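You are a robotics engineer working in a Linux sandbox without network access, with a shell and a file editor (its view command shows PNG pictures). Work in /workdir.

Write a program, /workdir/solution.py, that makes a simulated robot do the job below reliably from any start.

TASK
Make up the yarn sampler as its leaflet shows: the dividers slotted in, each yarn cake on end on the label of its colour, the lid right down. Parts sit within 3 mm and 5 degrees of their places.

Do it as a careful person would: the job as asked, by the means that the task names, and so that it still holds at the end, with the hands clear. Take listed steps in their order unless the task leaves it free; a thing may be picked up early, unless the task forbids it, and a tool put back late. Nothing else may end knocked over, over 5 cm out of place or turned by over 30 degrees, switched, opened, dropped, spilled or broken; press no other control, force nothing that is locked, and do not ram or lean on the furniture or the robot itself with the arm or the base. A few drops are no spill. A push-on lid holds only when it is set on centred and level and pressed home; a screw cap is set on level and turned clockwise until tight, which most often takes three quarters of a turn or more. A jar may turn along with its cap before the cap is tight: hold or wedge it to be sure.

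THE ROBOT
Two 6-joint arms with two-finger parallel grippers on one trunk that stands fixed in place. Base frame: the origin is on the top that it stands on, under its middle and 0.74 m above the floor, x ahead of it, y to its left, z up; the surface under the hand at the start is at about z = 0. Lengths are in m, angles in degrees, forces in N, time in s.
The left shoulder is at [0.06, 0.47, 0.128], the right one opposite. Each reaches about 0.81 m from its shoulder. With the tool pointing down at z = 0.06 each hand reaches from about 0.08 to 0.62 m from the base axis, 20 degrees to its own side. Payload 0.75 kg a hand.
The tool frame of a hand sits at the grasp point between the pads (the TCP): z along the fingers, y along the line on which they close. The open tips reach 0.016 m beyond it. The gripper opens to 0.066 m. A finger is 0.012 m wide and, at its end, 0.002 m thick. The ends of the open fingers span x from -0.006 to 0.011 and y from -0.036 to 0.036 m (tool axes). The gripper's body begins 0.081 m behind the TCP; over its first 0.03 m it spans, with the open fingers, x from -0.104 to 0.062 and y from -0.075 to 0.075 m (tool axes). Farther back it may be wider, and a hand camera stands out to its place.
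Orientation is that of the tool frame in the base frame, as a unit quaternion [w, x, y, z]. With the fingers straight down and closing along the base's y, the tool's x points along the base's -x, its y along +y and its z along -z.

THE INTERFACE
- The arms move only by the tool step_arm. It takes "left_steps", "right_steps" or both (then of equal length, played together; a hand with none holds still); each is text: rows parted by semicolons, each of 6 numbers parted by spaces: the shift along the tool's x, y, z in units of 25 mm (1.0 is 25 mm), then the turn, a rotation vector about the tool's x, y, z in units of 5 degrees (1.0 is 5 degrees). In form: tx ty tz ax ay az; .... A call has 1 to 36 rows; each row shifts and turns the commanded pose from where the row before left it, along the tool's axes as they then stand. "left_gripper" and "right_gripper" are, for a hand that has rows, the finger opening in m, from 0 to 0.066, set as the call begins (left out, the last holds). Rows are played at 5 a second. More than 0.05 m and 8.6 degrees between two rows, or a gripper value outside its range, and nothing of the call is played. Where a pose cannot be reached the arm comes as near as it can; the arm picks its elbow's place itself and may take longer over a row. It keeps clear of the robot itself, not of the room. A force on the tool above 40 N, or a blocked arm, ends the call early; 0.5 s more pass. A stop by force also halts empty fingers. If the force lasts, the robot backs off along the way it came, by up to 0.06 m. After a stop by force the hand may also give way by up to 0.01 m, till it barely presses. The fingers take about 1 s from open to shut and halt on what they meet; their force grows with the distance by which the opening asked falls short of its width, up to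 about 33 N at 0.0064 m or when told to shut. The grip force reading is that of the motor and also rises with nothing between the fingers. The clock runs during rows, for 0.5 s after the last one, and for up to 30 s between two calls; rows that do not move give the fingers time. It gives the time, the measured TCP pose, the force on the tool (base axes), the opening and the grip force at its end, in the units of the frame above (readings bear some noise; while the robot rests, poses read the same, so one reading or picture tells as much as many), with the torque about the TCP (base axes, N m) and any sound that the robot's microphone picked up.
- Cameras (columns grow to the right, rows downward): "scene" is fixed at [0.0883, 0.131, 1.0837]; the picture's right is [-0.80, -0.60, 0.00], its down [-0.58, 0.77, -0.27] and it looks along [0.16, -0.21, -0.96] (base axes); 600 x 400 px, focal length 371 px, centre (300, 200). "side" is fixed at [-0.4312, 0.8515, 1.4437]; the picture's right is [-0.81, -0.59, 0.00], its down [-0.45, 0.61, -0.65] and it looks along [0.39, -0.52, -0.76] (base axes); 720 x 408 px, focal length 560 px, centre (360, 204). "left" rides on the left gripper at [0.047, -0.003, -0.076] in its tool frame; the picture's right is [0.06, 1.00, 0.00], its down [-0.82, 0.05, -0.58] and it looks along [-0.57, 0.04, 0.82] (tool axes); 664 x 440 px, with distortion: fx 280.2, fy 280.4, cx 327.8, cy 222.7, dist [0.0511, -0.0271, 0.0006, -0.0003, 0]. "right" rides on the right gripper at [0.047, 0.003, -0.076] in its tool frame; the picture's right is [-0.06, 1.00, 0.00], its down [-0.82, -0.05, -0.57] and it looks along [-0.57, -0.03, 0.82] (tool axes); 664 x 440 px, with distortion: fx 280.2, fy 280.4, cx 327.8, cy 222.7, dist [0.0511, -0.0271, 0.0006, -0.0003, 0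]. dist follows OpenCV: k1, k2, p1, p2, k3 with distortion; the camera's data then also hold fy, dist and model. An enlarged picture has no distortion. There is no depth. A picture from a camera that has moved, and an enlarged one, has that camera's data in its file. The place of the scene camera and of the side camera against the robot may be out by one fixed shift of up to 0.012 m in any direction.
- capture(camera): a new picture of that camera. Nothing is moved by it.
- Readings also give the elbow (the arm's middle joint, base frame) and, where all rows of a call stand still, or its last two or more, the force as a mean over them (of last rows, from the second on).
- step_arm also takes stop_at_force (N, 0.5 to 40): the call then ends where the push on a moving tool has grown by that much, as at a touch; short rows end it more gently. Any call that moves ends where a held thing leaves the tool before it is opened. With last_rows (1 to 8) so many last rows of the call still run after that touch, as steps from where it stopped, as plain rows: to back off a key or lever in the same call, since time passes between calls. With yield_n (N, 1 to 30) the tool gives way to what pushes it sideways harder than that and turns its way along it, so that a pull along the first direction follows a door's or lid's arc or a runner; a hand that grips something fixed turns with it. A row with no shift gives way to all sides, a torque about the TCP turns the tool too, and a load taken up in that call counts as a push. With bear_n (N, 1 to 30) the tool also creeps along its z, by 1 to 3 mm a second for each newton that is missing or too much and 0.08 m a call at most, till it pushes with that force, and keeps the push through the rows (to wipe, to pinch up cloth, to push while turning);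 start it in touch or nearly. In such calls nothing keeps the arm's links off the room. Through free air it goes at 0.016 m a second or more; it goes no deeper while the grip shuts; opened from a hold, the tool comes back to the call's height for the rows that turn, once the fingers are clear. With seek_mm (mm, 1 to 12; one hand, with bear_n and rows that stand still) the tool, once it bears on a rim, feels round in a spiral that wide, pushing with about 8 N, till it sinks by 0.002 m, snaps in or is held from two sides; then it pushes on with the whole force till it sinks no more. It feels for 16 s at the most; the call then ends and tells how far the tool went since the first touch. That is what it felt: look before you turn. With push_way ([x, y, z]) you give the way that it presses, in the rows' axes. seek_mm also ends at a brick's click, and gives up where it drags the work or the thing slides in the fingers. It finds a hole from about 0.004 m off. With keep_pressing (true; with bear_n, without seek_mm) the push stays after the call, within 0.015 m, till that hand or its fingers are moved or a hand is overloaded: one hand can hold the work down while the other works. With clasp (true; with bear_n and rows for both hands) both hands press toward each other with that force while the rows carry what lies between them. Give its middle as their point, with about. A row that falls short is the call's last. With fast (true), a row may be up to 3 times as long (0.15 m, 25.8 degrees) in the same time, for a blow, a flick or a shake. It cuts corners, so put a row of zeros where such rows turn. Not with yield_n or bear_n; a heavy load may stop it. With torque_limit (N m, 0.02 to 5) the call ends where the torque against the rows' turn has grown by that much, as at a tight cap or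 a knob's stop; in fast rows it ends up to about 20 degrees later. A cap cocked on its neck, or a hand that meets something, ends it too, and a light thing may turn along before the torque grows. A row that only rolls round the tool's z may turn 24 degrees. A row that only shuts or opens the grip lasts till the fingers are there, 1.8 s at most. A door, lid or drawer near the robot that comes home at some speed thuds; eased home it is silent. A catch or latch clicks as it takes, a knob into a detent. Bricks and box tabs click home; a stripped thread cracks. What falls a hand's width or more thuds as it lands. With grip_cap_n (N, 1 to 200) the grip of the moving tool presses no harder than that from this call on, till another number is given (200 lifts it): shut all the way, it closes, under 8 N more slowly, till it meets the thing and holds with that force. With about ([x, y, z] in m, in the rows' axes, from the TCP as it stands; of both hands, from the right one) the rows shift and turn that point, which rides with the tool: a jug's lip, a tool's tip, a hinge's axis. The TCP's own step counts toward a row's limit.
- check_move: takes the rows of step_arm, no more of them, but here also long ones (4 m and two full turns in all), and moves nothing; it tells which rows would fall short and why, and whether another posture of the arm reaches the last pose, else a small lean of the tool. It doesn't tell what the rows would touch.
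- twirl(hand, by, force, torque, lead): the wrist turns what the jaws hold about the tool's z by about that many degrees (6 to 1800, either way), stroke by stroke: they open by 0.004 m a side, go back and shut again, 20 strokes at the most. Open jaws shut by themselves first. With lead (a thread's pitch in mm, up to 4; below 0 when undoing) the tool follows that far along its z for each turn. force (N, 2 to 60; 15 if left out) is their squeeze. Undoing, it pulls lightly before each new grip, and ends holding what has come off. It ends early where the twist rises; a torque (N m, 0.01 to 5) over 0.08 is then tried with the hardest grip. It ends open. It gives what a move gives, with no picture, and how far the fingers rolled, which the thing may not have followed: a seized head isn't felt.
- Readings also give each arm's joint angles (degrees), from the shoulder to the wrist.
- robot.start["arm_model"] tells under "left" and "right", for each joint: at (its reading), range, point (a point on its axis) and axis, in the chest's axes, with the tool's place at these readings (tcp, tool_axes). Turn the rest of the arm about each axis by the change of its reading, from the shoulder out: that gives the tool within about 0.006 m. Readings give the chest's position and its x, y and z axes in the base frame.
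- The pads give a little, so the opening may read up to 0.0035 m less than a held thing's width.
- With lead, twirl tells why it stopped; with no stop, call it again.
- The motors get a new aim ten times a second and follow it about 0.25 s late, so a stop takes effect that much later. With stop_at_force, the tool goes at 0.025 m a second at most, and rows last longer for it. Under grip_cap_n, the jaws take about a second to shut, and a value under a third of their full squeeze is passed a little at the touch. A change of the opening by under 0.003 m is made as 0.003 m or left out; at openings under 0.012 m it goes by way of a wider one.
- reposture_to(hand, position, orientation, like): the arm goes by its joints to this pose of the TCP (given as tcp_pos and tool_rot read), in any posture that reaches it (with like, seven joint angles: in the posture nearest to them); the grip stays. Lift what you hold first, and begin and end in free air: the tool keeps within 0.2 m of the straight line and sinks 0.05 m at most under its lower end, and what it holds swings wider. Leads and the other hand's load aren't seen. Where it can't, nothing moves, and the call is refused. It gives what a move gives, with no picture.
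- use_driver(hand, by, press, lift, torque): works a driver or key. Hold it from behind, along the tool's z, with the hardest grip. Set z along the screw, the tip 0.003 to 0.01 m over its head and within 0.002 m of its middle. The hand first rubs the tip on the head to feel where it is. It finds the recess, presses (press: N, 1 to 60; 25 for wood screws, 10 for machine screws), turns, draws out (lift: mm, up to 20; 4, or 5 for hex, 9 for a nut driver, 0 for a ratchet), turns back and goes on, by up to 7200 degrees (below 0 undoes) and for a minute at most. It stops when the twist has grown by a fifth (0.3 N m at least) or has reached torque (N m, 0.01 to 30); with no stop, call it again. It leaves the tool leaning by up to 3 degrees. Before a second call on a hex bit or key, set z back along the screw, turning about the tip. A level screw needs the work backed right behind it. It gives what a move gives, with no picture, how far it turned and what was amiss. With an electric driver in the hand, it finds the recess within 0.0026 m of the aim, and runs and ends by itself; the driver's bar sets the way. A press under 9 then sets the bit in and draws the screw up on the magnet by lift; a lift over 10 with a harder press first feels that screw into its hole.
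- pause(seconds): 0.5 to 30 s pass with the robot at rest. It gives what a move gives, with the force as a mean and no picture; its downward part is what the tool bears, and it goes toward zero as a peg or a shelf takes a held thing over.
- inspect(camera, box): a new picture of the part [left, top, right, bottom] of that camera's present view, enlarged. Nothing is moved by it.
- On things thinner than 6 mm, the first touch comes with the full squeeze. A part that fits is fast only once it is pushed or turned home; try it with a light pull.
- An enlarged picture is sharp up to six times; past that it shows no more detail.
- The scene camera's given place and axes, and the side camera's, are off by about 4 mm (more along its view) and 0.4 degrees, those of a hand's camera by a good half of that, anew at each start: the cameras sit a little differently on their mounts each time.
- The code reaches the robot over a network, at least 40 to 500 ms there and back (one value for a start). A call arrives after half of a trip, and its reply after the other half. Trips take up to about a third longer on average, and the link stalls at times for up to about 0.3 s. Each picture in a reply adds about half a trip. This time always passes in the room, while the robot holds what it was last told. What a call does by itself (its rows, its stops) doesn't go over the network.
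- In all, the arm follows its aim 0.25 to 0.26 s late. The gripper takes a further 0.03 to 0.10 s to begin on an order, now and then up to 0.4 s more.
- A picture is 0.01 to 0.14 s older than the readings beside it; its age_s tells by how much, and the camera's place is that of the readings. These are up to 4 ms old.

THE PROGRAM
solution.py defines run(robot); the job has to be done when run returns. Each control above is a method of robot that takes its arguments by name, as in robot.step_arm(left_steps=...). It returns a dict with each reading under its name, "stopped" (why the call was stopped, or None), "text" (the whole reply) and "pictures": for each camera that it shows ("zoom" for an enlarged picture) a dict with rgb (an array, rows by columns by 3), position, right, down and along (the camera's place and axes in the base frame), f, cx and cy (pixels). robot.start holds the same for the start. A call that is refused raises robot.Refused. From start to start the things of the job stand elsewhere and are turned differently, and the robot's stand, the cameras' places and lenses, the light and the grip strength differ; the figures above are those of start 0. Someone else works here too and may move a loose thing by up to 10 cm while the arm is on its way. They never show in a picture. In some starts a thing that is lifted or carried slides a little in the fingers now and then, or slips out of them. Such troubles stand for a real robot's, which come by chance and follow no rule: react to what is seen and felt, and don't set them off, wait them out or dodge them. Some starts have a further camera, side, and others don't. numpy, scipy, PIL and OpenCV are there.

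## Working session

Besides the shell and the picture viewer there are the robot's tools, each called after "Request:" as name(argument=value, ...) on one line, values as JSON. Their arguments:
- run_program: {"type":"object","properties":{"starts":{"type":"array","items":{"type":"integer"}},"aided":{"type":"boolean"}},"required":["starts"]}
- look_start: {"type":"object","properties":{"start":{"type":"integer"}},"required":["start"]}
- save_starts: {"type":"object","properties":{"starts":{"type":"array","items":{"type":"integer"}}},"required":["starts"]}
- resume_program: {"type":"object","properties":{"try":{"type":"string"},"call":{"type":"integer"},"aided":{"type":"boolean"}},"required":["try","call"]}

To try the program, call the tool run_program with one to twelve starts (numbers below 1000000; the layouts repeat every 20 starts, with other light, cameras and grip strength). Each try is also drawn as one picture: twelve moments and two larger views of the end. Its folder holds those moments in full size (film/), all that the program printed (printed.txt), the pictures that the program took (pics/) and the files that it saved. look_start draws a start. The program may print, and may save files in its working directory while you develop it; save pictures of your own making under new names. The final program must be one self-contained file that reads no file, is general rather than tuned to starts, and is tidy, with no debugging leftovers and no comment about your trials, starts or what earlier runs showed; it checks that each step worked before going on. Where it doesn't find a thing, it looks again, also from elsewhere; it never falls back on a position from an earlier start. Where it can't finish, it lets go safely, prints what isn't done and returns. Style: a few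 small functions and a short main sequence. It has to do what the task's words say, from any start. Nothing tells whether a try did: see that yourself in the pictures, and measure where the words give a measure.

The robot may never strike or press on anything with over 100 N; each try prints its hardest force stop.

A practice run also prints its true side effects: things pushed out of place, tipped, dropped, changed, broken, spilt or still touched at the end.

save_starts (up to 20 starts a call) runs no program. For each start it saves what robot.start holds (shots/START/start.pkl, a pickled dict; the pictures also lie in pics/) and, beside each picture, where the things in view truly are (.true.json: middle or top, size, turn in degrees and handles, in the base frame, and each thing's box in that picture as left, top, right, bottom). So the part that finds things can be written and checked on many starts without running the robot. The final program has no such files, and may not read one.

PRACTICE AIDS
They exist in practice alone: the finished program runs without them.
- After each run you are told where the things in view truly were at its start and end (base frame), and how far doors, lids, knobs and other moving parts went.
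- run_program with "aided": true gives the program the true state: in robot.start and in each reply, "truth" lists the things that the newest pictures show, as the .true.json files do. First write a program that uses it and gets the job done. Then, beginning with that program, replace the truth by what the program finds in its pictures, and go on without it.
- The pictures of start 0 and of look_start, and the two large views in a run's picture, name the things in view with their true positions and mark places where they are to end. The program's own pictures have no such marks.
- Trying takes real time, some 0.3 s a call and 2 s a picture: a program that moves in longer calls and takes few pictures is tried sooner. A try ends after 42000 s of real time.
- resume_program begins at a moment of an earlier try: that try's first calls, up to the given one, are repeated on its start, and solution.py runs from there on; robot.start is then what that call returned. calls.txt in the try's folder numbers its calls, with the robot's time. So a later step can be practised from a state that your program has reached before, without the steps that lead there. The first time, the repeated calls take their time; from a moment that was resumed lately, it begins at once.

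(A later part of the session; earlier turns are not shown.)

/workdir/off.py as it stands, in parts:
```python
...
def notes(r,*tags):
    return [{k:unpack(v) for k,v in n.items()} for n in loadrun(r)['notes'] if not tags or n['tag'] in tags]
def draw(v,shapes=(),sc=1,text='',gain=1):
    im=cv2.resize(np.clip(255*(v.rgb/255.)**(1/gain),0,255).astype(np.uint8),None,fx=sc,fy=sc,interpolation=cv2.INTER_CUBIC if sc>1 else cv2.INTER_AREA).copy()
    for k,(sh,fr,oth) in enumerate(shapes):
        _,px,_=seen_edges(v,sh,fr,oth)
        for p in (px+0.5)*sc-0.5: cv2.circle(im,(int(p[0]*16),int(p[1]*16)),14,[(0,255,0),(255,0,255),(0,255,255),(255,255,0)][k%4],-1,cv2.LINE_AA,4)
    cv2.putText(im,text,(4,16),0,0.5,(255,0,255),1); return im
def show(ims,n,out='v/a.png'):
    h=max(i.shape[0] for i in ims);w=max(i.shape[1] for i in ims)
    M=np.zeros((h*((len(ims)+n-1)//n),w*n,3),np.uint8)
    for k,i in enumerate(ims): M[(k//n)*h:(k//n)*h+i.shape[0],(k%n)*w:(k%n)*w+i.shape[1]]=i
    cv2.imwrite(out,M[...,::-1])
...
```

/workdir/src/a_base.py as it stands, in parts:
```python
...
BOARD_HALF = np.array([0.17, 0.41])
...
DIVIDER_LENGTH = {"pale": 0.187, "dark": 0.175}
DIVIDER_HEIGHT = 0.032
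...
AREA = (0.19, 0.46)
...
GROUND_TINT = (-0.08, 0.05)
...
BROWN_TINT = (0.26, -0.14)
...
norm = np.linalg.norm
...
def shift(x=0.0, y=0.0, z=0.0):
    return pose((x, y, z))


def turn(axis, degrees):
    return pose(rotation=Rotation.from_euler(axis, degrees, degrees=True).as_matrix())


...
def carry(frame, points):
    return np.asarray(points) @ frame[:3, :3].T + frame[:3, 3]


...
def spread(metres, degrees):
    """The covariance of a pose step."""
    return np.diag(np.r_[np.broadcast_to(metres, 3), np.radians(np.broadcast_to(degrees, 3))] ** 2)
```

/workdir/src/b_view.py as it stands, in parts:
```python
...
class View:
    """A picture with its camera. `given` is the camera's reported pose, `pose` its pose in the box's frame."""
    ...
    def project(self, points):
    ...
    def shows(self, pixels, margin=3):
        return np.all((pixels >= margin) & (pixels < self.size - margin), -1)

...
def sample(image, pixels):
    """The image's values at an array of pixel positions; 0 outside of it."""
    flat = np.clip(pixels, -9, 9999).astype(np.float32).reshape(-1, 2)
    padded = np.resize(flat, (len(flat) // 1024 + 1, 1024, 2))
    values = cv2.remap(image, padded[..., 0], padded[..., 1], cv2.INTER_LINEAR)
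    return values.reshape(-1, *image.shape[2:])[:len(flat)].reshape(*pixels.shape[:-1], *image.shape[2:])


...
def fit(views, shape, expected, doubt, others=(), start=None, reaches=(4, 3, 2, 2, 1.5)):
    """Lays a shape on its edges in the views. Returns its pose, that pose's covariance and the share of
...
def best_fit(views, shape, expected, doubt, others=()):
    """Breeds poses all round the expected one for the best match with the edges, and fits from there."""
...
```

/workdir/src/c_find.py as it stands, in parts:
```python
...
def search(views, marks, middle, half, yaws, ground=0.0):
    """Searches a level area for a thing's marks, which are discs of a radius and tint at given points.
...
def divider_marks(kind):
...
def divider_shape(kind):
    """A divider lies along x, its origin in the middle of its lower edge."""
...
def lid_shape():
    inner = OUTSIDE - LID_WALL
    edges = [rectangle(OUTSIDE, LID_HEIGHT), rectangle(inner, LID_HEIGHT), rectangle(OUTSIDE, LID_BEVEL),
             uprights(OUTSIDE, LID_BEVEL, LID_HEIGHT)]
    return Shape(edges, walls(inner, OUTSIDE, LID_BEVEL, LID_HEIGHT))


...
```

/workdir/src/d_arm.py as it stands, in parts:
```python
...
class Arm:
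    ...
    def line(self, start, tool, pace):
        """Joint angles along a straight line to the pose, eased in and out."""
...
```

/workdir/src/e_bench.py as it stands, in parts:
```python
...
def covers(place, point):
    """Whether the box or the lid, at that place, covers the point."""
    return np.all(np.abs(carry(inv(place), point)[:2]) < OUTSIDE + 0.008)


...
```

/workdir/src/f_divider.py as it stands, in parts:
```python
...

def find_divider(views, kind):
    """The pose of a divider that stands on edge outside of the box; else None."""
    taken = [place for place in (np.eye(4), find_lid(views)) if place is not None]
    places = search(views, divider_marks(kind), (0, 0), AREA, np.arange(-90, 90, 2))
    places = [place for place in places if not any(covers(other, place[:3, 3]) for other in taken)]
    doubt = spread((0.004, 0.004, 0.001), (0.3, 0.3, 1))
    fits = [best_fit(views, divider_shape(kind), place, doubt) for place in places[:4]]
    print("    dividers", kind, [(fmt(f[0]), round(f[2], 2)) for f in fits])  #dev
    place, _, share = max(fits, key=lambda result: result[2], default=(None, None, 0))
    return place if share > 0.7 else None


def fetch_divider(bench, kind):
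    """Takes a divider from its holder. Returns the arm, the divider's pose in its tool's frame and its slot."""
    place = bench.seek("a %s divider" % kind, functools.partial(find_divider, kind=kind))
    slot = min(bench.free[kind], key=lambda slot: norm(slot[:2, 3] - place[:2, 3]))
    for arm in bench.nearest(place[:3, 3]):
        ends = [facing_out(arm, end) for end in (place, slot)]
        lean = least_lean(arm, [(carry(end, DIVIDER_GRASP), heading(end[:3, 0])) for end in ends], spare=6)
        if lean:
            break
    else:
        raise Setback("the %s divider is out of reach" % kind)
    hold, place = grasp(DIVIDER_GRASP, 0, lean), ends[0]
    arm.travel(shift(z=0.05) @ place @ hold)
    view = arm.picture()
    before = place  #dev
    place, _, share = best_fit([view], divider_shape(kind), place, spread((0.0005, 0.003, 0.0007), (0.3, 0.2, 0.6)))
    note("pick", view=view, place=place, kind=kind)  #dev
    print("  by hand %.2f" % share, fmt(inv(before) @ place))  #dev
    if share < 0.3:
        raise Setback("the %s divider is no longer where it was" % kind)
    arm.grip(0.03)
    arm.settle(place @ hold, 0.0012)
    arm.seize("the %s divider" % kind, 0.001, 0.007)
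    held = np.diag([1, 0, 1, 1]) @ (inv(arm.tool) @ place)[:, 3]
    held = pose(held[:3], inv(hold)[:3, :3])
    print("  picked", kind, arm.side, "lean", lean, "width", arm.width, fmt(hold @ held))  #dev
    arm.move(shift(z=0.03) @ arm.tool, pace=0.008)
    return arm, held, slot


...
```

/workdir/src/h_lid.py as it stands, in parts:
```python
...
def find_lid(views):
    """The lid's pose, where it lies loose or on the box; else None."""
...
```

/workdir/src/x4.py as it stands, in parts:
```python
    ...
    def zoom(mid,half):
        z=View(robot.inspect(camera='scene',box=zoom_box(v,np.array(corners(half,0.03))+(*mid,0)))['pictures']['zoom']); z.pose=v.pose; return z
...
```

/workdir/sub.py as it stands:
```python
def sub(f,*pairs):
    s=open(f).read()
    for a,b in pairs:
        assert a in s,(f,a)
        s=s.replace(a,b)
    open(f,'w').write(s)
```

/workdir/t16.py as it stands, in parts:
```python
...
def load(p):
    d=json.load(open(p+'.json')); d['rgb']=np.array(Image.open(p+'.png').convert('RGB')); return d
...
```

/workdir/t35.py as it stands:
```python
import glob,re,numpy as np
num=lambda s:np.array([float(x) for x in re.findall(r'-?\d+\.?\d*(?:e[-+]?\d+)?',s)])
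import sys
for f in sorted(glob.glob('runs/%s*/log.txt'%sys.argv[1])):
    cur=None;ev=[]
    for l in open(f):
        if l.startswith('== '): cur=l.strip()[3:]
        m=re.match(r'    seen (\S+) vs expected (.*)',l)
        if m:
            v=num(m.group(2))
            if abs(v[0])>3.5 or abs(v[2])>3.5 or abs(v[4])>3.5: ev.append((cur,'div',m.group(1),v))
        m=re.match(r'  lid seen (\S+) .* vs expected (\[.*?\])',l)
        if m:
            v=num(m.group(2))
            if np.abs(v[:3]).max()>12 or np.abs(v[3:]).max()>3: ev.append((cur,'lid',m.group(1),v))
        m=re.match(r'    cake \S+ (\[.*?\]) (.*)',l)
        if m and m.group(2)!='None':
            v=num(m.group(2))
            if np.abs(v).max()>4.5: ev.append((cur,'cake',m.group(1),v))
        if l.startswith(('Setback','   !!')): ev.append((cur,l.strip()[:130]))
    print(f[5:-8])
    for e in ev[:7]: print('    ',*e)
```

```bash
cd /workdir && python t35.py 023 | cut -c1-170 | head -50; grep -n "dividers\|picked\|by hand\|released\|== " runs/023_start1140/log.txt | cut -c1-420 | head -20; grep -n -B8 "left the tool" runs/023_start1182/log.txt | cut -c1-150 | head -12
```

```text
023_start1013
     the lid 611 lid 0.76 [-0.23  3.27 -0.09  4.49  0.7  -0.35]
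023_start1034
023_start1055
     a pale divider 45 div 0.84 [ 4.06  0.27  2.07 -0.24 -0.12  0.23]
023_start1076
     the teal cake 388 Setback: the teal cake is not where it should be
023_start1097
023_start1118
     the yellow cake 355 Setback: the yellow cake is not where it should be
023_start1139
023_start1140
     a pale divider 45 div 0.66 [12.96  0.66 -0.61  0.23  0.59  0.05]
     a dark divider 146 div 0.86 [ 3.65  0.17  1.74 -0.05  0.05  0.02]
     a dark divider 146 div 0.71 [ 0.27 -0.25 10.37 -0.29 -3.58  0.05]
     a dark divider 146 div 0.78 [-0.74  1.16 13.34 -0.61 -3.78  0.1 ]
     a dark divider 146 Setback: the dark divider is not right down
     a dark divider 146 Setback: the dark divider does not go in
     a dark divider 146 div 0.26 [ 0.27  0.41 -4.45 -0.06  6.43  0.31]
023_start1161
     a dark divider 151 div 0.81 [ 0.17  0.14  4.26  0.58 -3.09  0.13]
     the lid 622 lid 0.62 [-3.19 -0.09 -0.44  0.29  3.54 -0.2 ]
     the lid 622 lid 0.69 [-3.47  0.26  1.79  0.56  3.76  0.1 ]
     the lid 622 lid 0.66 [-2.88 -0.24  1.16  0.6   3.43 -0.24]
     the lid 622 lid 0.63 [-2.97  0.35 -7.58  0.26 -3.49 -0.38]
023_start1182
     a dark divider 137 div 0.70 [ 3.54 -0.34  0.98  0.59 -0.13  0.13]
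     the lid 551 !! stopped 564 stopped in row 8 (left hand): the held thing left the tool; the commanded pose is now the measured one
     the lid 551 Setback: stopped in row 8 (left hand): the held thing left the tool; the commanded pose is now the measured one
023_start1203
023_start1225
1:== finding the box 0
14:== a pale divider 45
18:    dividers pale [(array([-137.15, -112.71,   -0.01,   -0.05,    0.1 ,  -90.03]), np.float64(0.72)), (array([-137.09,  112.04,   -0.16,   -0.04,    0.06,  -90.03]), np.float64(0.67)), (array([-137.07,   48.19,   -0.14,   -0.03,    0.02,  -90.02]), np.float64(0.63)), (array([140.11, 118.13,  -0.01,  -0.02,  -0.  , -90.  ]), np.float64(0.74))]
19:  by hand 0.86 [ 0.04 -0.13  0.05  0.01 -0.01  0.02]
21:  picked pale left lean 24 width 0.0032 [-0.11  0.    3.14  0.   -0.    0.  ]
53:  released [-0.6  -0.57 -0.01  0.92  0.34 -0.45]
54:== a pale divider 96
58:    dividers pale [(array([-136.94, -112.76,   -0.05,   -0.05,    0.06,  -90.06]), np.float64(0.76)), (array([-136.8 ,  111.41,   -0.11,   -0.03,    0.05,  -90.08]), np.float64(0.7)), (array([-136.82,  -24.81,   -0.08,   -0.  ,    0.01,  -90.07]), np.float64(0.56)), (array([ 193.75, -101.98,    0.04,   -0.06,    0.02,  -54.53]), np.float64(0.46))]
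59:  by hand 0.98 [-0.08 -0.44  0.    0.16  0.    0.02]
61:  picked pale right lean 4 width 0.0029 [ 0.2   0.    0.21  0.   -0.    0.  ]
91:  released [-0.55  0.19 -0.12 -0.5   0.13 -0.05]
92:== a dark divider 146
96:    dividers dark [(array([ 140.32, -113.07,   -0.04,   -0.01,    0.01,  -89.99]), np.float64(0.86)), (array([-136.75,  117.75,   -0.08,    0.02,    0.01,   89.91]), np.float64(0.66)), (array([ 187.46, -112.96,    0.05,    0.05,   -0.01,  -47.23]), np.float64(0.36))]
97:  by hand 0.92 [-0.01 -0.28 -0.02 -0.02 -0.    0.02]
99:  picked dark right lean 4 width 0.0032 [-1.    0.    1.26  0.   -0.    0.  ]
144:  released [-2.18  0.14 13.5  -0.72 -3.91  0.06]
148:    dividers dark [(array([-136.65,  118.43,   -0.11,    0.01,    0.02,   89.87]), np.float64(0.64))]
156:    dividers dark [(array([-136.56,  105.3 ,    0.16,   -0.05,    0.02,   89.98]), np.float64(0.79)), (array([187.55, -12.6 ,  -1.13,   0.01,   0.05,  28.19]), np.float64(0.33)), (array([ 169.65, -115.67,   -0.06,    0.07,    0.06,  -60.18]), np.float64(0.32)), (array([-136.19,   18.11,    0.07,   -0.01,    0.01,  -89.43]), np.float64(0.4))]
157:  by hand 0.84 [ 0.01 -0.32  0.02 -0.   -0.    0.07]
159:  picked dark left lean 12 width 0.0029 [ 1.65  0.   -0.05  0.   -0.    0.  ]
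311-    survey box 0.75 [ 0.  0. -0. -0.  0.  0.]
312-== the lid 551
313-CHECKPOINT 15 call 551
314-    survey box 0.75 [ 0. -0. -0. -0.  0. -0.]
315-    lid [(array([-28.29, 348.47,  -0.48,  -0.15,   0.  , -66.09]), 0.94), (array([-36.2 , 351.5 ,  -0.11,  -0.13,   0.  ,  23.86]), 0.71), (array(
316-  plan left [-28.29 348.47  -0.48   0.     0.17 113.91] [ -0.13   0.88  59.51 111.56 128.97 -11.73]
317-  lid by hand 0.97 [ 0.44  0.51 -1.21  0.1   0.01 -0.16]
318-  gripped the lid's knob left 0.0229 33.2
319:   !! stopped 564 stopped in row 8 (left hand): the held thing left the tool; the commanded pose is now the measured one
320:Setback: stopped in row 8 (left hand): the held thing left the tool; the commanded pose is now the measured one
```

```bash
cd /workdir && ls runs/023_start1140/pics | head -30; python - <<'E'
import cv2,glob,numpy as np
fs=sorted(glob.glob('runs/023_start1140/pics/*zoom*.png'))[1:5]
ims=[cv2.imread(f) for f in fs]
cv2.imwrite('v/a.png',np.vstack([np.hstack(ims[:2]),np.hstack(ims[2:])]))
E
```

```text
000_left.json
000_left.png
000_right.json
000_right.png
000_scene.json
000_scene.png
000_side.json
000_side.png
003_scene.json
003_scene.png
004_zoom.json
004_zoom.png
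015_left.json
015_left.png
018_left.json
018_left.png
023_left.json
023_left.png
026_left.json
026_left.png
028_left.json
028_left.png
032_left.json
032_left.png
045_right.json
045_right.png
048_right.json
048_right.png
053_right.json
053_right.png
```

View /workdir/v/a.png

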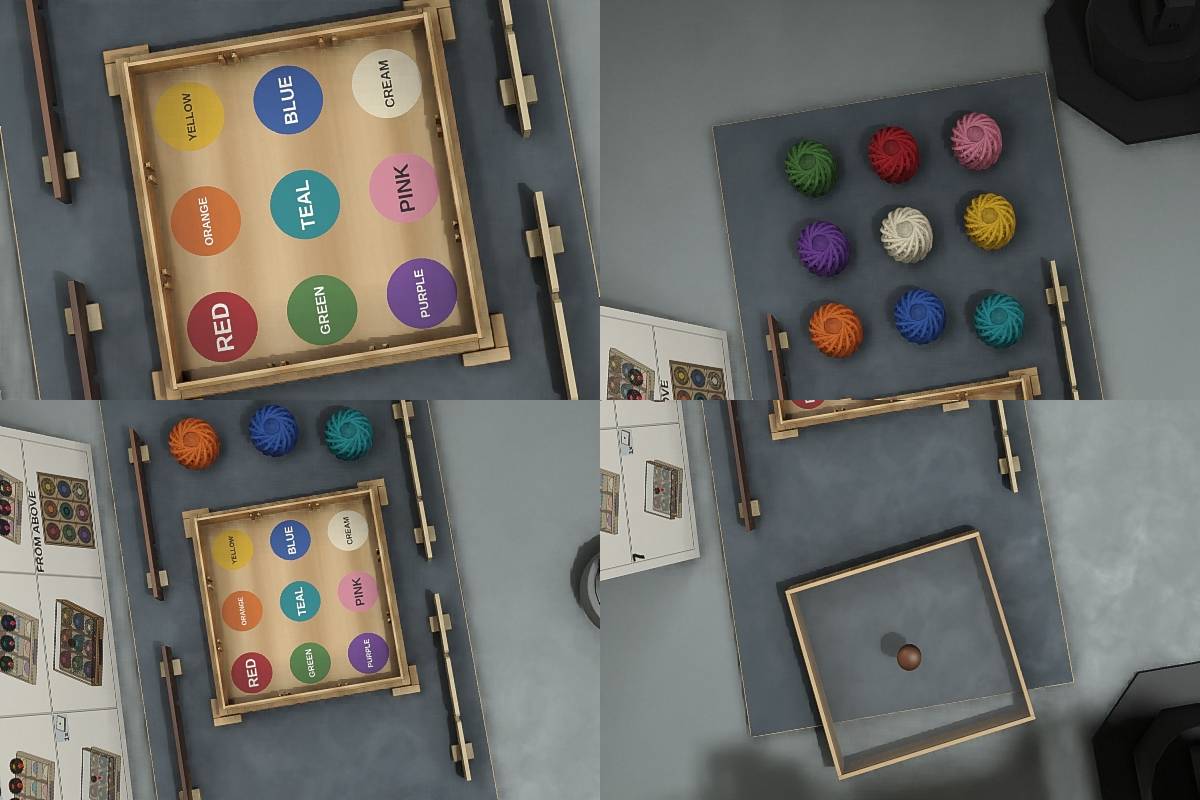

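```bash
cd /workdir && cat > t47.py <<'E'
from off import *
import json,re,os,pickle
def surveys(d,steps=(1,2,3,4)):
    calls={int(m.group(1)):int(m.group(2)) for m in re.finditer(r'CHECKPOINT (\d+) call (\d+)',open(d+'/log.txt').read())}
    L=pickle.load(open(d+'/notes.pkl','rb'))['log']
    Z=sorted(glob.glob(d+'/pics/*zoom.png'),key=lambda f:int(os.path.basename(f).split('_')[0]))
    idx=[i for i,l in enumerate(L) if l[0]=='inspect']
    for k in steps:
        if k not in calls: continue
        ck=pickle.load(open(d+'/ck_%d.pkl'%k,'rb'))
        js=[j for j,i in enumerate(idx) if i>=calls[k]][:4 if d>'runs/023' else 3]
        views=[]
        for j in js:
            m=json.load(open(Z[j][:-3]+'json')); m['rgb']=cv2.imread(Z[j])[...,::-1]
            v=View(m); v.pose=ck['scene']['pose']; views.append(v)
        yield k,views
HOLD={'pale':[(-0.137,0.112),(-0.137,-0.112)],'dark':[(0.140,0.112),(0.140,-0.112)]}
if __name__=='__main__':
  R={'pale':[],'dark':[]}
  for d in sorted(glob.glob('runs/02[1-3]*')):
    for k,views in surveys(d,(1,)):
        for kind in HOLD:
            for xy in HOLD[kind]:
                p=fit(views,divider_shape(kind),shift(*xy)@turn('z',90),spread((0.003,0.003,0.001),(0.3,0.3,1)))
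                top=carry(p[0],line((-0.085,0,DIVIDER_HEIGHT),(0.085,0,DIVIDER_HEIGHT))[:,:3])
                v=min(views[-3:],key=lambda v:np.abs(v.project(top)-v.size/2).max())
                ok=v.shows(v.project(top))
                b=sample(v.image,v.project(top))[ok].mean(-1)
                g=np.median([sample(v.image,v.project(top+(s,0,0)))[ok].mean(-1) for s in(0.022,-0.022)])
                R[kind].append((np.median(b)/g,np.percentile(b,20)/g,np.median(b)/np.median(v.image.mean(2)),p[2],*np.median(sample(v.tint,v.project(top))[ok],0),ok.mean()))
  for kind in R: print(kind,'ratio p20 ratio_to_median share tint tint shown\n',np.percentile(R[kind],[0,5,50,95,100],axis=0))
E
python t47.py
```

```text
pale ratio p20 ratio_to_median share tint tint shown
 [[ 2.05  2.03  1.53  0.62  0.03 -0.22  0.88]
 [ 2.22  2.18  1.61  0.75  0.04 -0.21  1.  ]
 [ 2.56  2.49  1.8   0.87  0.08 -0.17  1.  ]
 [ 3.01  2.93  2.    0.93  0.11 -0.14  1.  ]
 [ 3.08  3.01  2.08  0.95  0.13 -0.11  1.  ]]
dark ratio p20 ratio_to_median share tint tint shown
 [[ 0.68  0.66  0.67  0.74  0.18 -0.23  0.86]
 [ 0.75  0.74  0.69  0.82  0.18 -0.19  0.99]
 [ 0.99  0.96  0.87  0.93  0.22 -0.13  1.  ]
 [ 1.22  1.17  1.12  0.97  0.28 -0.08  1.  ]
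 [ 1.38  1.34  1.18  0.98  0.29 -0.06  1.  ]]
```

```bash
cd /workdir && python - <<'E'
from sub import sub
s=open('src/f_divider.py').read()
i=s.index('def find_divider(');j=s.index('def fetch_divider(')
s=s[:i]+'''def wood_share(views, kind, place):
    """How much of a divider's top edge stands out from the ground beside it as that kind of wood does."""
    end, agree = DIVIDER_LENGTH[kind] / 2, []
    strips = np.array([line((-end, y, DIVIDER_HEIGHT), (end, y, DIVIDER_HEIGHT))[:, :3] for y in (0, 0.022, -0.022)])
    for view in views:
        pixels = view.project(carry(place, strips))
        pixels = pixels[:, view.shows(pixels).all(0)]
        if pixels.size:
            grey = sample(view.image, pixels).mean(-1)
            wooden = norm(sample(view.tint, pixels[0]) - GROUND_TINT, axis=1) > 0.14
            agree += list(wooden & ((grey[0] > 1.7 * np.median(grey[1:])) == (kind == "pale")))
    return sum(agree) / max(len(agree), 30)


def find_divider(views, kind):
    """The pose of a divider that stands on edge outside of the box; else None."""
    taken = [place for place in (np.eye(4), find_lid(views)) if place is not None]
    places = search(views, divider_marks(kind), (0, 0), AREA, np.arange(-90, 90, 2))
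    places = [place for place in places if not any(covers(other, place[:3, 3]) for other in taken)]
    doubt = spread((0.004, 0.004, 0.001), (0.3, 0.3, 1))
    fits = [best_fit(views, divider_shape(kind), place, doubt) for place in places[:5]]
    scores = [share * wood_share(views, kind, place) ** 2 for place, _, share in fits]
    FITS[:] = [(f[0][:2, 3] * 1e3, round(float(f[2]), 2), round(float(s), 2)) for f, s in zip(fits, scores)]  #dev
    print("    dividers", kind, FITS)  #dev
    return fits[np.argmax(scores)][0] if max(scores, default=0) > 0.45 else None
FITS = []  #dev


'''+s[j:]
open('src/f_divider.py','w').write(s)
E
cat > t48.py <<'E'
from t47 import *
import io,contextlib
from multiprocessing import Pool
def job(d):
    out=[]
    for k,views in surveys(d,(1,2,4) if '1140' not in d else (1,2,3)):
        kind='pale' if k<3 else 'dark'
        with contextlib.redirect_stdout(io.StringIO()): p=find_divider(views,kind)
        ok=lambda xy:min(norm(xy-np.array(h)*1e3) for h in HOLD[kind])<4
        out.append((d[5:],k,p is not None and ok(p[:2,3]*1e3),max([f[2] for f in FITS if ok(f[0])],default=0),max([f[2] for f in FITS if not ok(f[0])],default=0)))
    return out
R=sum(Pool(2).map(job,sorted(glob.glob('runs/02[2-3]*'))),[])
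print(len(R),[r for r in R if not r[2]])
print(sorted(R,key=lambda r:r[3])[:5]);print(sorted(R,key=lambda r:-r[4])[:5])
E
time python t48.py
```

```text
72 [('023_start1055', 2, False, 0.0, 0.25), ('023_start1076', 1, False, 0.0, 0.4), ('023_start1097', 2, False, 0.43, 0.0)]
[('023_start1055', 2, False, 0.0, 0.25), ('023_start1076', 1, False, 0.0, 0.4), ('023_start1097', 2, False, 0.43, 0.0), ('022_start527', 2, np.True_, 0.5, 0.0), ('023_start1140', 1, np.True_, 0.63, 0.35)]
[('023_start1182', 4, np.True_, 0.94, 0.67), ('023_start1034', 4, np.True_, 0.86, 0.61), ('023_start1161', 4, np.True_, 0.86, 0.57), ('023_start1034', 1, np.True_, 0.84, 0.48), ('022_start422', 1, np.True_, 0.75, 0.46)]
real	4m6.787s
user	7m59.733s
sys	0m7.016s
```

```bash
cd /workdir && cat > t49.py <<'E'
from t47 import *
ims=[]
for d,k in (('023_start1055',2),('023_start1076',1),('023_start1097',2),('022_start527',2),('023_start1182',4),('023_start1034',4)):
    for k,views in surveys('runs/'+d,(k,)):
        kind='pale' if k<3 else 'dark'
        print(d,k); find_divider(views,kind)
        ims.append(draw(views[-2],text=d))
show(ims,3)
E
python t49.py | grep -v "  lid"; grep -h -m2 dividers runs/023_start1055/log.txt runs/023_start1076/log.txt | cut -c1-330
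```

```text
023_start1055 2
    dividers pale [(array([-133.03,  111.83]), 0.82, 0.0), (array([-136.72,   48.67]), 0.59, 0.25), (array([175.09, -81.33]), 0.66, 0.0), (array([181.53,   6.96]), 0.26, 0.0), (array([ 140.41, -118.33]), 0.67, 0.0)]
023_start1076 1
    dividers pale [(array([-133.48, -116.01]), 0.74, 0.0), (array([-133.4 ,  111.82]), 0.77, 0.0), (array([-136.98,  -25.08]), 0.65, 0.4), (array([-133.38,   47.59]), 0.7, 0.0), (array([-163.77, -311.99]), 0.6, 0.0)]
023_start1097 2
    dividers pale [(array([-136.28,  111.65]), 0.5, 0.43), (array([-163.32, -303.09]), 0.57, 0.0), (array([-163.11, -230.37]), 0.61, 0.0), (array([-163.02,  -51.67]), 0.59, 0.0), (array([140.29, 118.15]), 0.72, 0.0)]
022_start527 2
    dividers pale [(array([-136.73,  112.22]), 0.87, 0.5), (array([-170.79, -286.3 ]), 0.56, 0.0), (array([-170.87, -193.62]), 0.59, 0.0), (array([-170.79, -152.68]), 0.6, 0.0), (array([-170.84,  167.83]), 0.63, 0.0)]
023_start1182 4
    dividers dark [(array([ 140.27, -111.16]), 0.94, 0.94), (array([ 177.63, -121.86]), 0.25, 0.04), (array([189.86, -51.84]), 0.14, 0.02), (array([-171.95, -185.4 ]), 0.67, 0.67), (array([-172.01, -311.74]), 0.57, 0.57)]
023_start1034 4
    dividers dark [(array([ 140.98, -111.35]), 0.86, 0.86), (array([ 182.65, -130.43]), 0.46, 0.08), (array([183.45, -33.1 ]), 0.33, 0.08), (array([-169.25, -292.2 ]), 0.61, 0.61)]
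    dividers pale [(array([-136.9 ,  112.11,   -0.07,    0.02,    0.01,  -89.97]), np.float64(0.88)), (array([-136.93, -112.45,   -0.05,    0.  ,    0.05,  -89.95]), np.float64(0.89)), (array([-136.93,   48.51,   -0.12,    0.03,    0.03,  -89.95]), np.float64(0.71)), (array([175.19, -65.56,  -0.65,   0.21,  -0.21, -90.24]), np.f
    dividers pale [(array([-136.67,  112.87,   -0.08,    0.01,    0.01,  -89.97]), np.float64(0.87)), (array([-132.71,   48.22,    0.03,   -0.03,    0.  ,  -89.84]), np.float64(0.51)), (array([175.  , -77.91,  -0.54,   0.14,  -0.11, -90.23]), np.float64(0.57)), (array([186.6 ,   4.66,  -0.01,   0.05,  -0.02, -30.9 ]), np.float64
    dividers pale [(array([-133.44, -115.72,    0.18,   -0.45,    0.43,  -90.1 ]), np.float64(0.75)), (array([-133.49,  111.84,    0.15,   -0.28,    0.26,  -90.01]), np.float64(0.8)), (array([-136.96,  -26.04,   -0.08,   -0.05,    0.03,  -89.99]), np.float64(0.65)), (array([-133.44,   47.35,    0.17,   -0.3 ,    0.27,  -89.98]),
    dividers pale [(array([-133.45, -112.89,    0.01,   -0.43,    0.45,  -90.01]), np.float64(0.8)), (array([-163.88, -311.85,    0.21,    0.01,    0.02,  -89.94]), np.float64(0.6)), (array([175.75, -93.76,  -0.28,   0.03,  -0.  , -90.  ]), np.float64(0.74)), (array([175.77,  70.04,  -0.32,  -0.17,  -0.03,  89.9 ]), np.float64(0
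```

View /workdir/v/a.png

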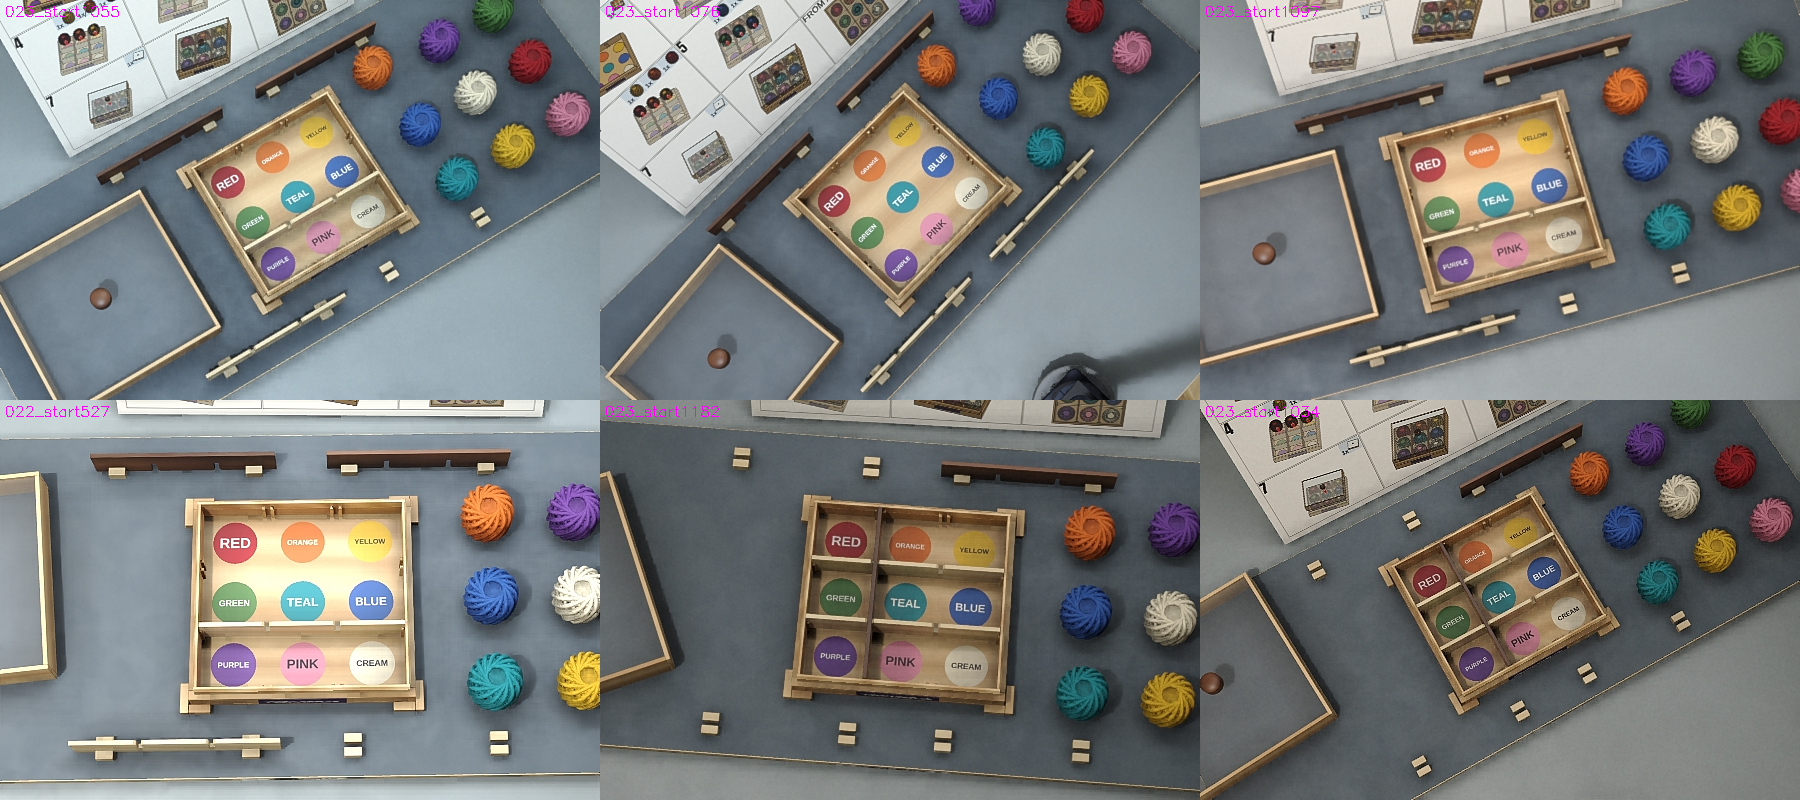

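```bash
cd /workdir && python - <<'E'
from sub import sub
sub('src/f_divider.py',
('''            wooden = norm(sample(view.tint, pixels[0]) - GROUND_TINT, axis=1) > 0.14
            agree += list(wooden & ((grey[0] > 1.7 * np.median(grey[1:])) == (kind == "pale")))
''','''            bright = grey[0] > 1.6 * np.median(grey[1:], 1).max()
            brown = norm(sample(view.tint, pixels[0]) - BROWN_TINT, axis=1) < 0.18
            agree += list(bright if kind == "pale" else brown & ~bright)
'''),
('''    doubt = spread((0.004, 0.004, 0.001), (0.3, 0.3, 1))
    fits = [best_fit(views, divider_shape(kind), place, doubt) for place in places[:5]]
''','''    doubt = spread((0.004, 0.0007, 0.0005), (0.2, 0.2, 0.7))
    fits = [best_fit(views, divider_shape(kind), place @ shift(y=y), doubt) for place in places[:4] for y in (-0.002, 0, 0.002)]
'''),
('''    print("    dividers", kind, FITS)  #dev''','''    print("    dividers", kind, sorted(FITS, key=lambda f: -f[2])[:6])  #dev'''))
E
sed -i 's/<4$/<2.5/' t48.py; time python t48.py
```

```text
72 []
[('023_start1097', 2, np.True_, 0.55, 0.46), ('023_start1140', 1, np.True_, 0.64, 0.35), ('023_start1140', 2, np.True_, 0.64, 0.35), ('023_start1097', 1, np.True_, 0.7, 0.6), ('022_start464', 2, np.True_, 0.72, 0.0)]
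[('022_start401', 1, np.True_, 0.74, 0.68), ('023_start1182', 4, np.True_, 0.96, 0.64), ('023_start1097', 1, np.True_, 0.7, 0.6), ('023_start1034', 1, np.True_, 0.85, 0.48), ('022_start527', 1, np.True_, 0.84, 0.46)]
real	5m27.502s
user	10m34.476s
sys	0m7.865s
```

```bash
cd /workdir && cat > t49.py <<'E'
from t47 import *
for d,k in (('022_start401',1),('023_start1097',1),('023_start1097',2),('023_start1182',4)):
    for k,views in surveys('runs/'+d,(k,)):
        kind='pale' if k<3 else 'dark'
        print(d,k); find_divider(views,kind)
R={'pale':[],'dark':[]}
for d in sorted(glob.glob('runs/023*')):
    for n in notes(d[5:],'pick'):
        R[n['kind']].append([wood_share([n['view']],k,n['place']) for k in('pale','dark')])
for k in R: print(k,np.percentile(R[k],[0,5,50,95,100],axis=0).T)
E
python t49.py | grep -v "  lid" | sed 's/array//g'
```

```text
022_start401 1
    dividers pale [(([-136.99, -112.25]), 0.76, 0.74), (([-136.89, -112.29]), 0.76, 0.74), (([-136.94,  106.49]), 0.78, 0.68), (([-137.13,  103.63]), 0.75, 0.6), (([-136.87,  -20.15]), 0.7, 0.44), (([-137.02,  -15.46]), 0.68, 0.42)]
023_start1097 1
    dividers pale [(([-137.01, -112.63]), 0.75, 0.7), (([-136.93, -112.91]), 0.74, 0.68), (([-136.78, -115.32]), 0.67, 0.6), (([-137.08,  115.93]), 0.62, 0.55), (([-136.72,  111.89]), 0.62, 0.55), (([-136.95,  124.47]), 0.61, 0.49)]
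023_start1097 2
    dividers pale [(([-136.9,  111.6]), 0.61, 0.55), (([-136.76,  111.92]), 0.6, 0.53), (([-137.14,  124.66]), 0.59, 0.46), (([-164.01, -303.77]), 0.5, 0.0), (([-163.58, -301.  ]), 0.55, 0.0), (([-163.46, -294.44]), 0.54, 0.0)]
023_start1182 4
    dividers dark [(([ 140.74, -111.19]), 0.96, 0.96), (([ 140.47, -111.18]), 0.95, 0.95), (([ 140.2 , -111.15]), 0.94, 0.94), (([-171.68, -193.22]), 0.67, 0.64), (([-172.02, -185.41]), 0.65, 0.6), (([-171.86, -185.57]), 0.66, 0.6)]
pale [[0.   0.   0.23 0.41 0.57]
 [0.03 0.06 0.27 0.59 0.83]]
dark [[0.   0.   0.   0.14 0.18]
 [0.06 0.09 0.98 1.   1.  ]]
```

```bash
cd /workdir && python - <<'E'
from sub import sub
sub('src/f_divider.py',
('''            agree += list(bright if kind == "pale" else brown & ~bright)
''','''            agree += list((bright if kind == "pale" else brown & ~bright)[grey[0] > 22])
'''),
('''    places = [place for place in places if not any(covers(other, place[:3, 3]) for other in taken)]
''','''    places = [place for place in places if not any(covers(other, place[:3, 3]) for other in taken)
              and np.all(np.abs(place[:2, 3]) < BOARD_HALF - 0.01)]
'''),
('stands on edge outside of the box; else None','stands on edge on the board; else None'))
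E
cat > t50.py <<'E'
import glob,re,numpy as np
num=lambda s:np.array([float(x) for x in re.findall(r'-?\d+\.?\d*(?:e[-+]?\d+)?',s)])
for f in sorted(glob.glob('runs/02[2-3]*/log.txt')):
    c=[];d=[];first=False;lid=[]
    for l in open(f):
        if l.startswith('  picked'): first=True
        m=re.match(r'    seen (\S+) vs expected (.*)',l)
        if m and first: d.append(round(num(m.group(2))[2])); first=False
        m=re.match(r'    cake \S+ (\[.*?\]) (\[.*)',l)
        if m and num(m.group(1))[2]>40: c.append(-int(num(m.group(2))[2]))
        m=re.match(r'  lid seen (\S+) .* vs expected (\[.*?\])',l)
        if m: lid.append(round(num(m.group(2))[2]))
    print(f[5:-8],d,''.join(map(str,c)),lid[:1])
E
python t50.py
```

```text
022_start401 [0, 0, 0, 2] 000000600 [0]
022_start422 [1, -4, 0, 2] 000000000 [-6]
022_start443 [1, 1, 2, 2] 000000000 [0]
022_start464 [0, 1, 4, 2] 000002000 [0]
022_start485 [0, 1, 1, -3] 002000000 [-1]
022_start506 [1, 1, 2, 1] 000000000 [-1]
022_start527 [1, 1, 3, 0] 220600000 []
022_start548 [2, 2, 3, 1] 000200200 [0]
022_start569 [1, 0, 3, 2] 000000000 [0]
022_start590 [1, 1, 3, 1] 202000000 [0]
022_start611 [-1, 1, 1, 2] 020000200 []
022_start632 [1, 2, 3, 1] 200200000 [1]
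023_start1013 [0, 1, 2, 2] 000000200 [0]
023_start1034 [1, 1, 2, 2] 020000000 [0]
023_start1055 [2, 1, 0, 0] 000200200 [0]
023_start1076 [1, 1, -1, 1] 000000200 [0]
023_start1097 [1, 0, 1, -1] 000000000 [1]
023_start1118 [-1, 1, 2, 3] 000000000 [0]
023_start1139 [1, 1, 1, 1] 200200000 [-1]
023_start1140 [-1, 1, 2, -1, -4, 6]  []
023_start1161 [0, 1, 3, 1] 000000000 [0]
023_start1182 [0, -1, 1, 1] 000000040 [-2]
023_start1203 [0, 2, 1, 3] 000000000 [0]
023_start1225 [1, 1, 1, 3] 000000000 [1]
```

```bash
cd /workdir && sed -n '/== the lid/,$p' runs/023_start1161/log.txt | cut -c1-190 | grep -v "first share" | tail -n +4; cat > t51.py <<'E'
from off import *
N=notes('023_start1161','lid')
ims=[]
for n in N[2:4]:
    ims+=[draw(v,[(lid_shape(),n['place'],n['solids'])],1) for v in n['views']]
show(ims,3)
E
python t51.py
```

```text
    lid [(array([ -0.89, 293.57,  -0.96,   0.2 ,   0.25, -82.06]), 0.9), (array([  3.2 , 300.62,   1.07,   0.49,  -0.18,   7.87]), 0.65), (array([-10.68,  -1.29,   9.24,  -0.57,   1.13,   0.
  plan left [ -0.89 293.57  -0.96   0.26  -0.21  97.94] [ -0.22   1.5   59.43 109.45 126.42 -15.38]
  lid by hand 0.99 [ 1.02 -1.18  0.21 -0.07  0.18 -0.12]
  gripped the lid's knob left 0.0229 22.5
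    locate right 0.74 [ 0.14  0.6   0.61  0.09  0.03 -0.03]
    locate right 0.75 [ 0.2   0.25  0.1   0.01 -0.01  0.  ]
  lid seen 0.66 [-1.64  0.58 60.16  0.14  0.31  0.23] vs expected [-0.35 -2.01 -0.2  -0.97 -0.17  0.12] [-1.5, 0.8, -4.8]
    locate right 0.81 [ 0.03  0.28 -0.07 -0.    0.    0.01]
  lid seen 0.60 [-0.05  0.   39.01  0.32  0.1  -0.05] vs expected [-0.31  0.31  0.6   0.1   0.11 -0.01] [-0.2, 0.1, -4.2]
  push 2
    locate right 0.85 [ 0.16 -0.48 -0.2  -0.02 -0.01 -0.01]
  lid seen 0.62 [ 1.52 -1.72 27.47 -0.32  3.29  0.4 ] vs expected [-3.19 -0.09 -0.44  0.29  3.54 -0.2 ] [0.0, -1.1, 7.3]
  push 8
    locate right 0.83 [ 0.02 -0.18 -0.05 -0.01 -0.02 -0.  ]
  lid seen 0.69 [ 1.21 -1.29 27.91 -0.02  3.45  0.48] vs expected [-3.47  0.26  1.79  0.56  3.76  0.1 ] [8.0, -12.3, 7.5]
  push 20
    locate right 0.80 [ 0.31 -0.22  0.11  0.   -0.03 -0.02]
  lid seen 0.66 [ 1.15 -0.91 27.75 -0.02  3.45  0.44] vs expected [-2.88 -0.24  1.16  0.6   3.43 -0.24] [11.1, -17.4, 15.2]
    locate right 0.77 [-0.04  0.77  0.39  0.03 -0.03  0.02]
  lid seen 0.63 [-1.27 -0.91 20.51  0.36 -0.18  0.07] vs expected [-2.97  0.35 -7.58  0.26 -3.49 -0.38] [1.5, -4.5, -1.0]
    survey box 0.40 [-0.52 -0.85  0.   -0.   -0.    0.03]
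The sampler is made up.
```

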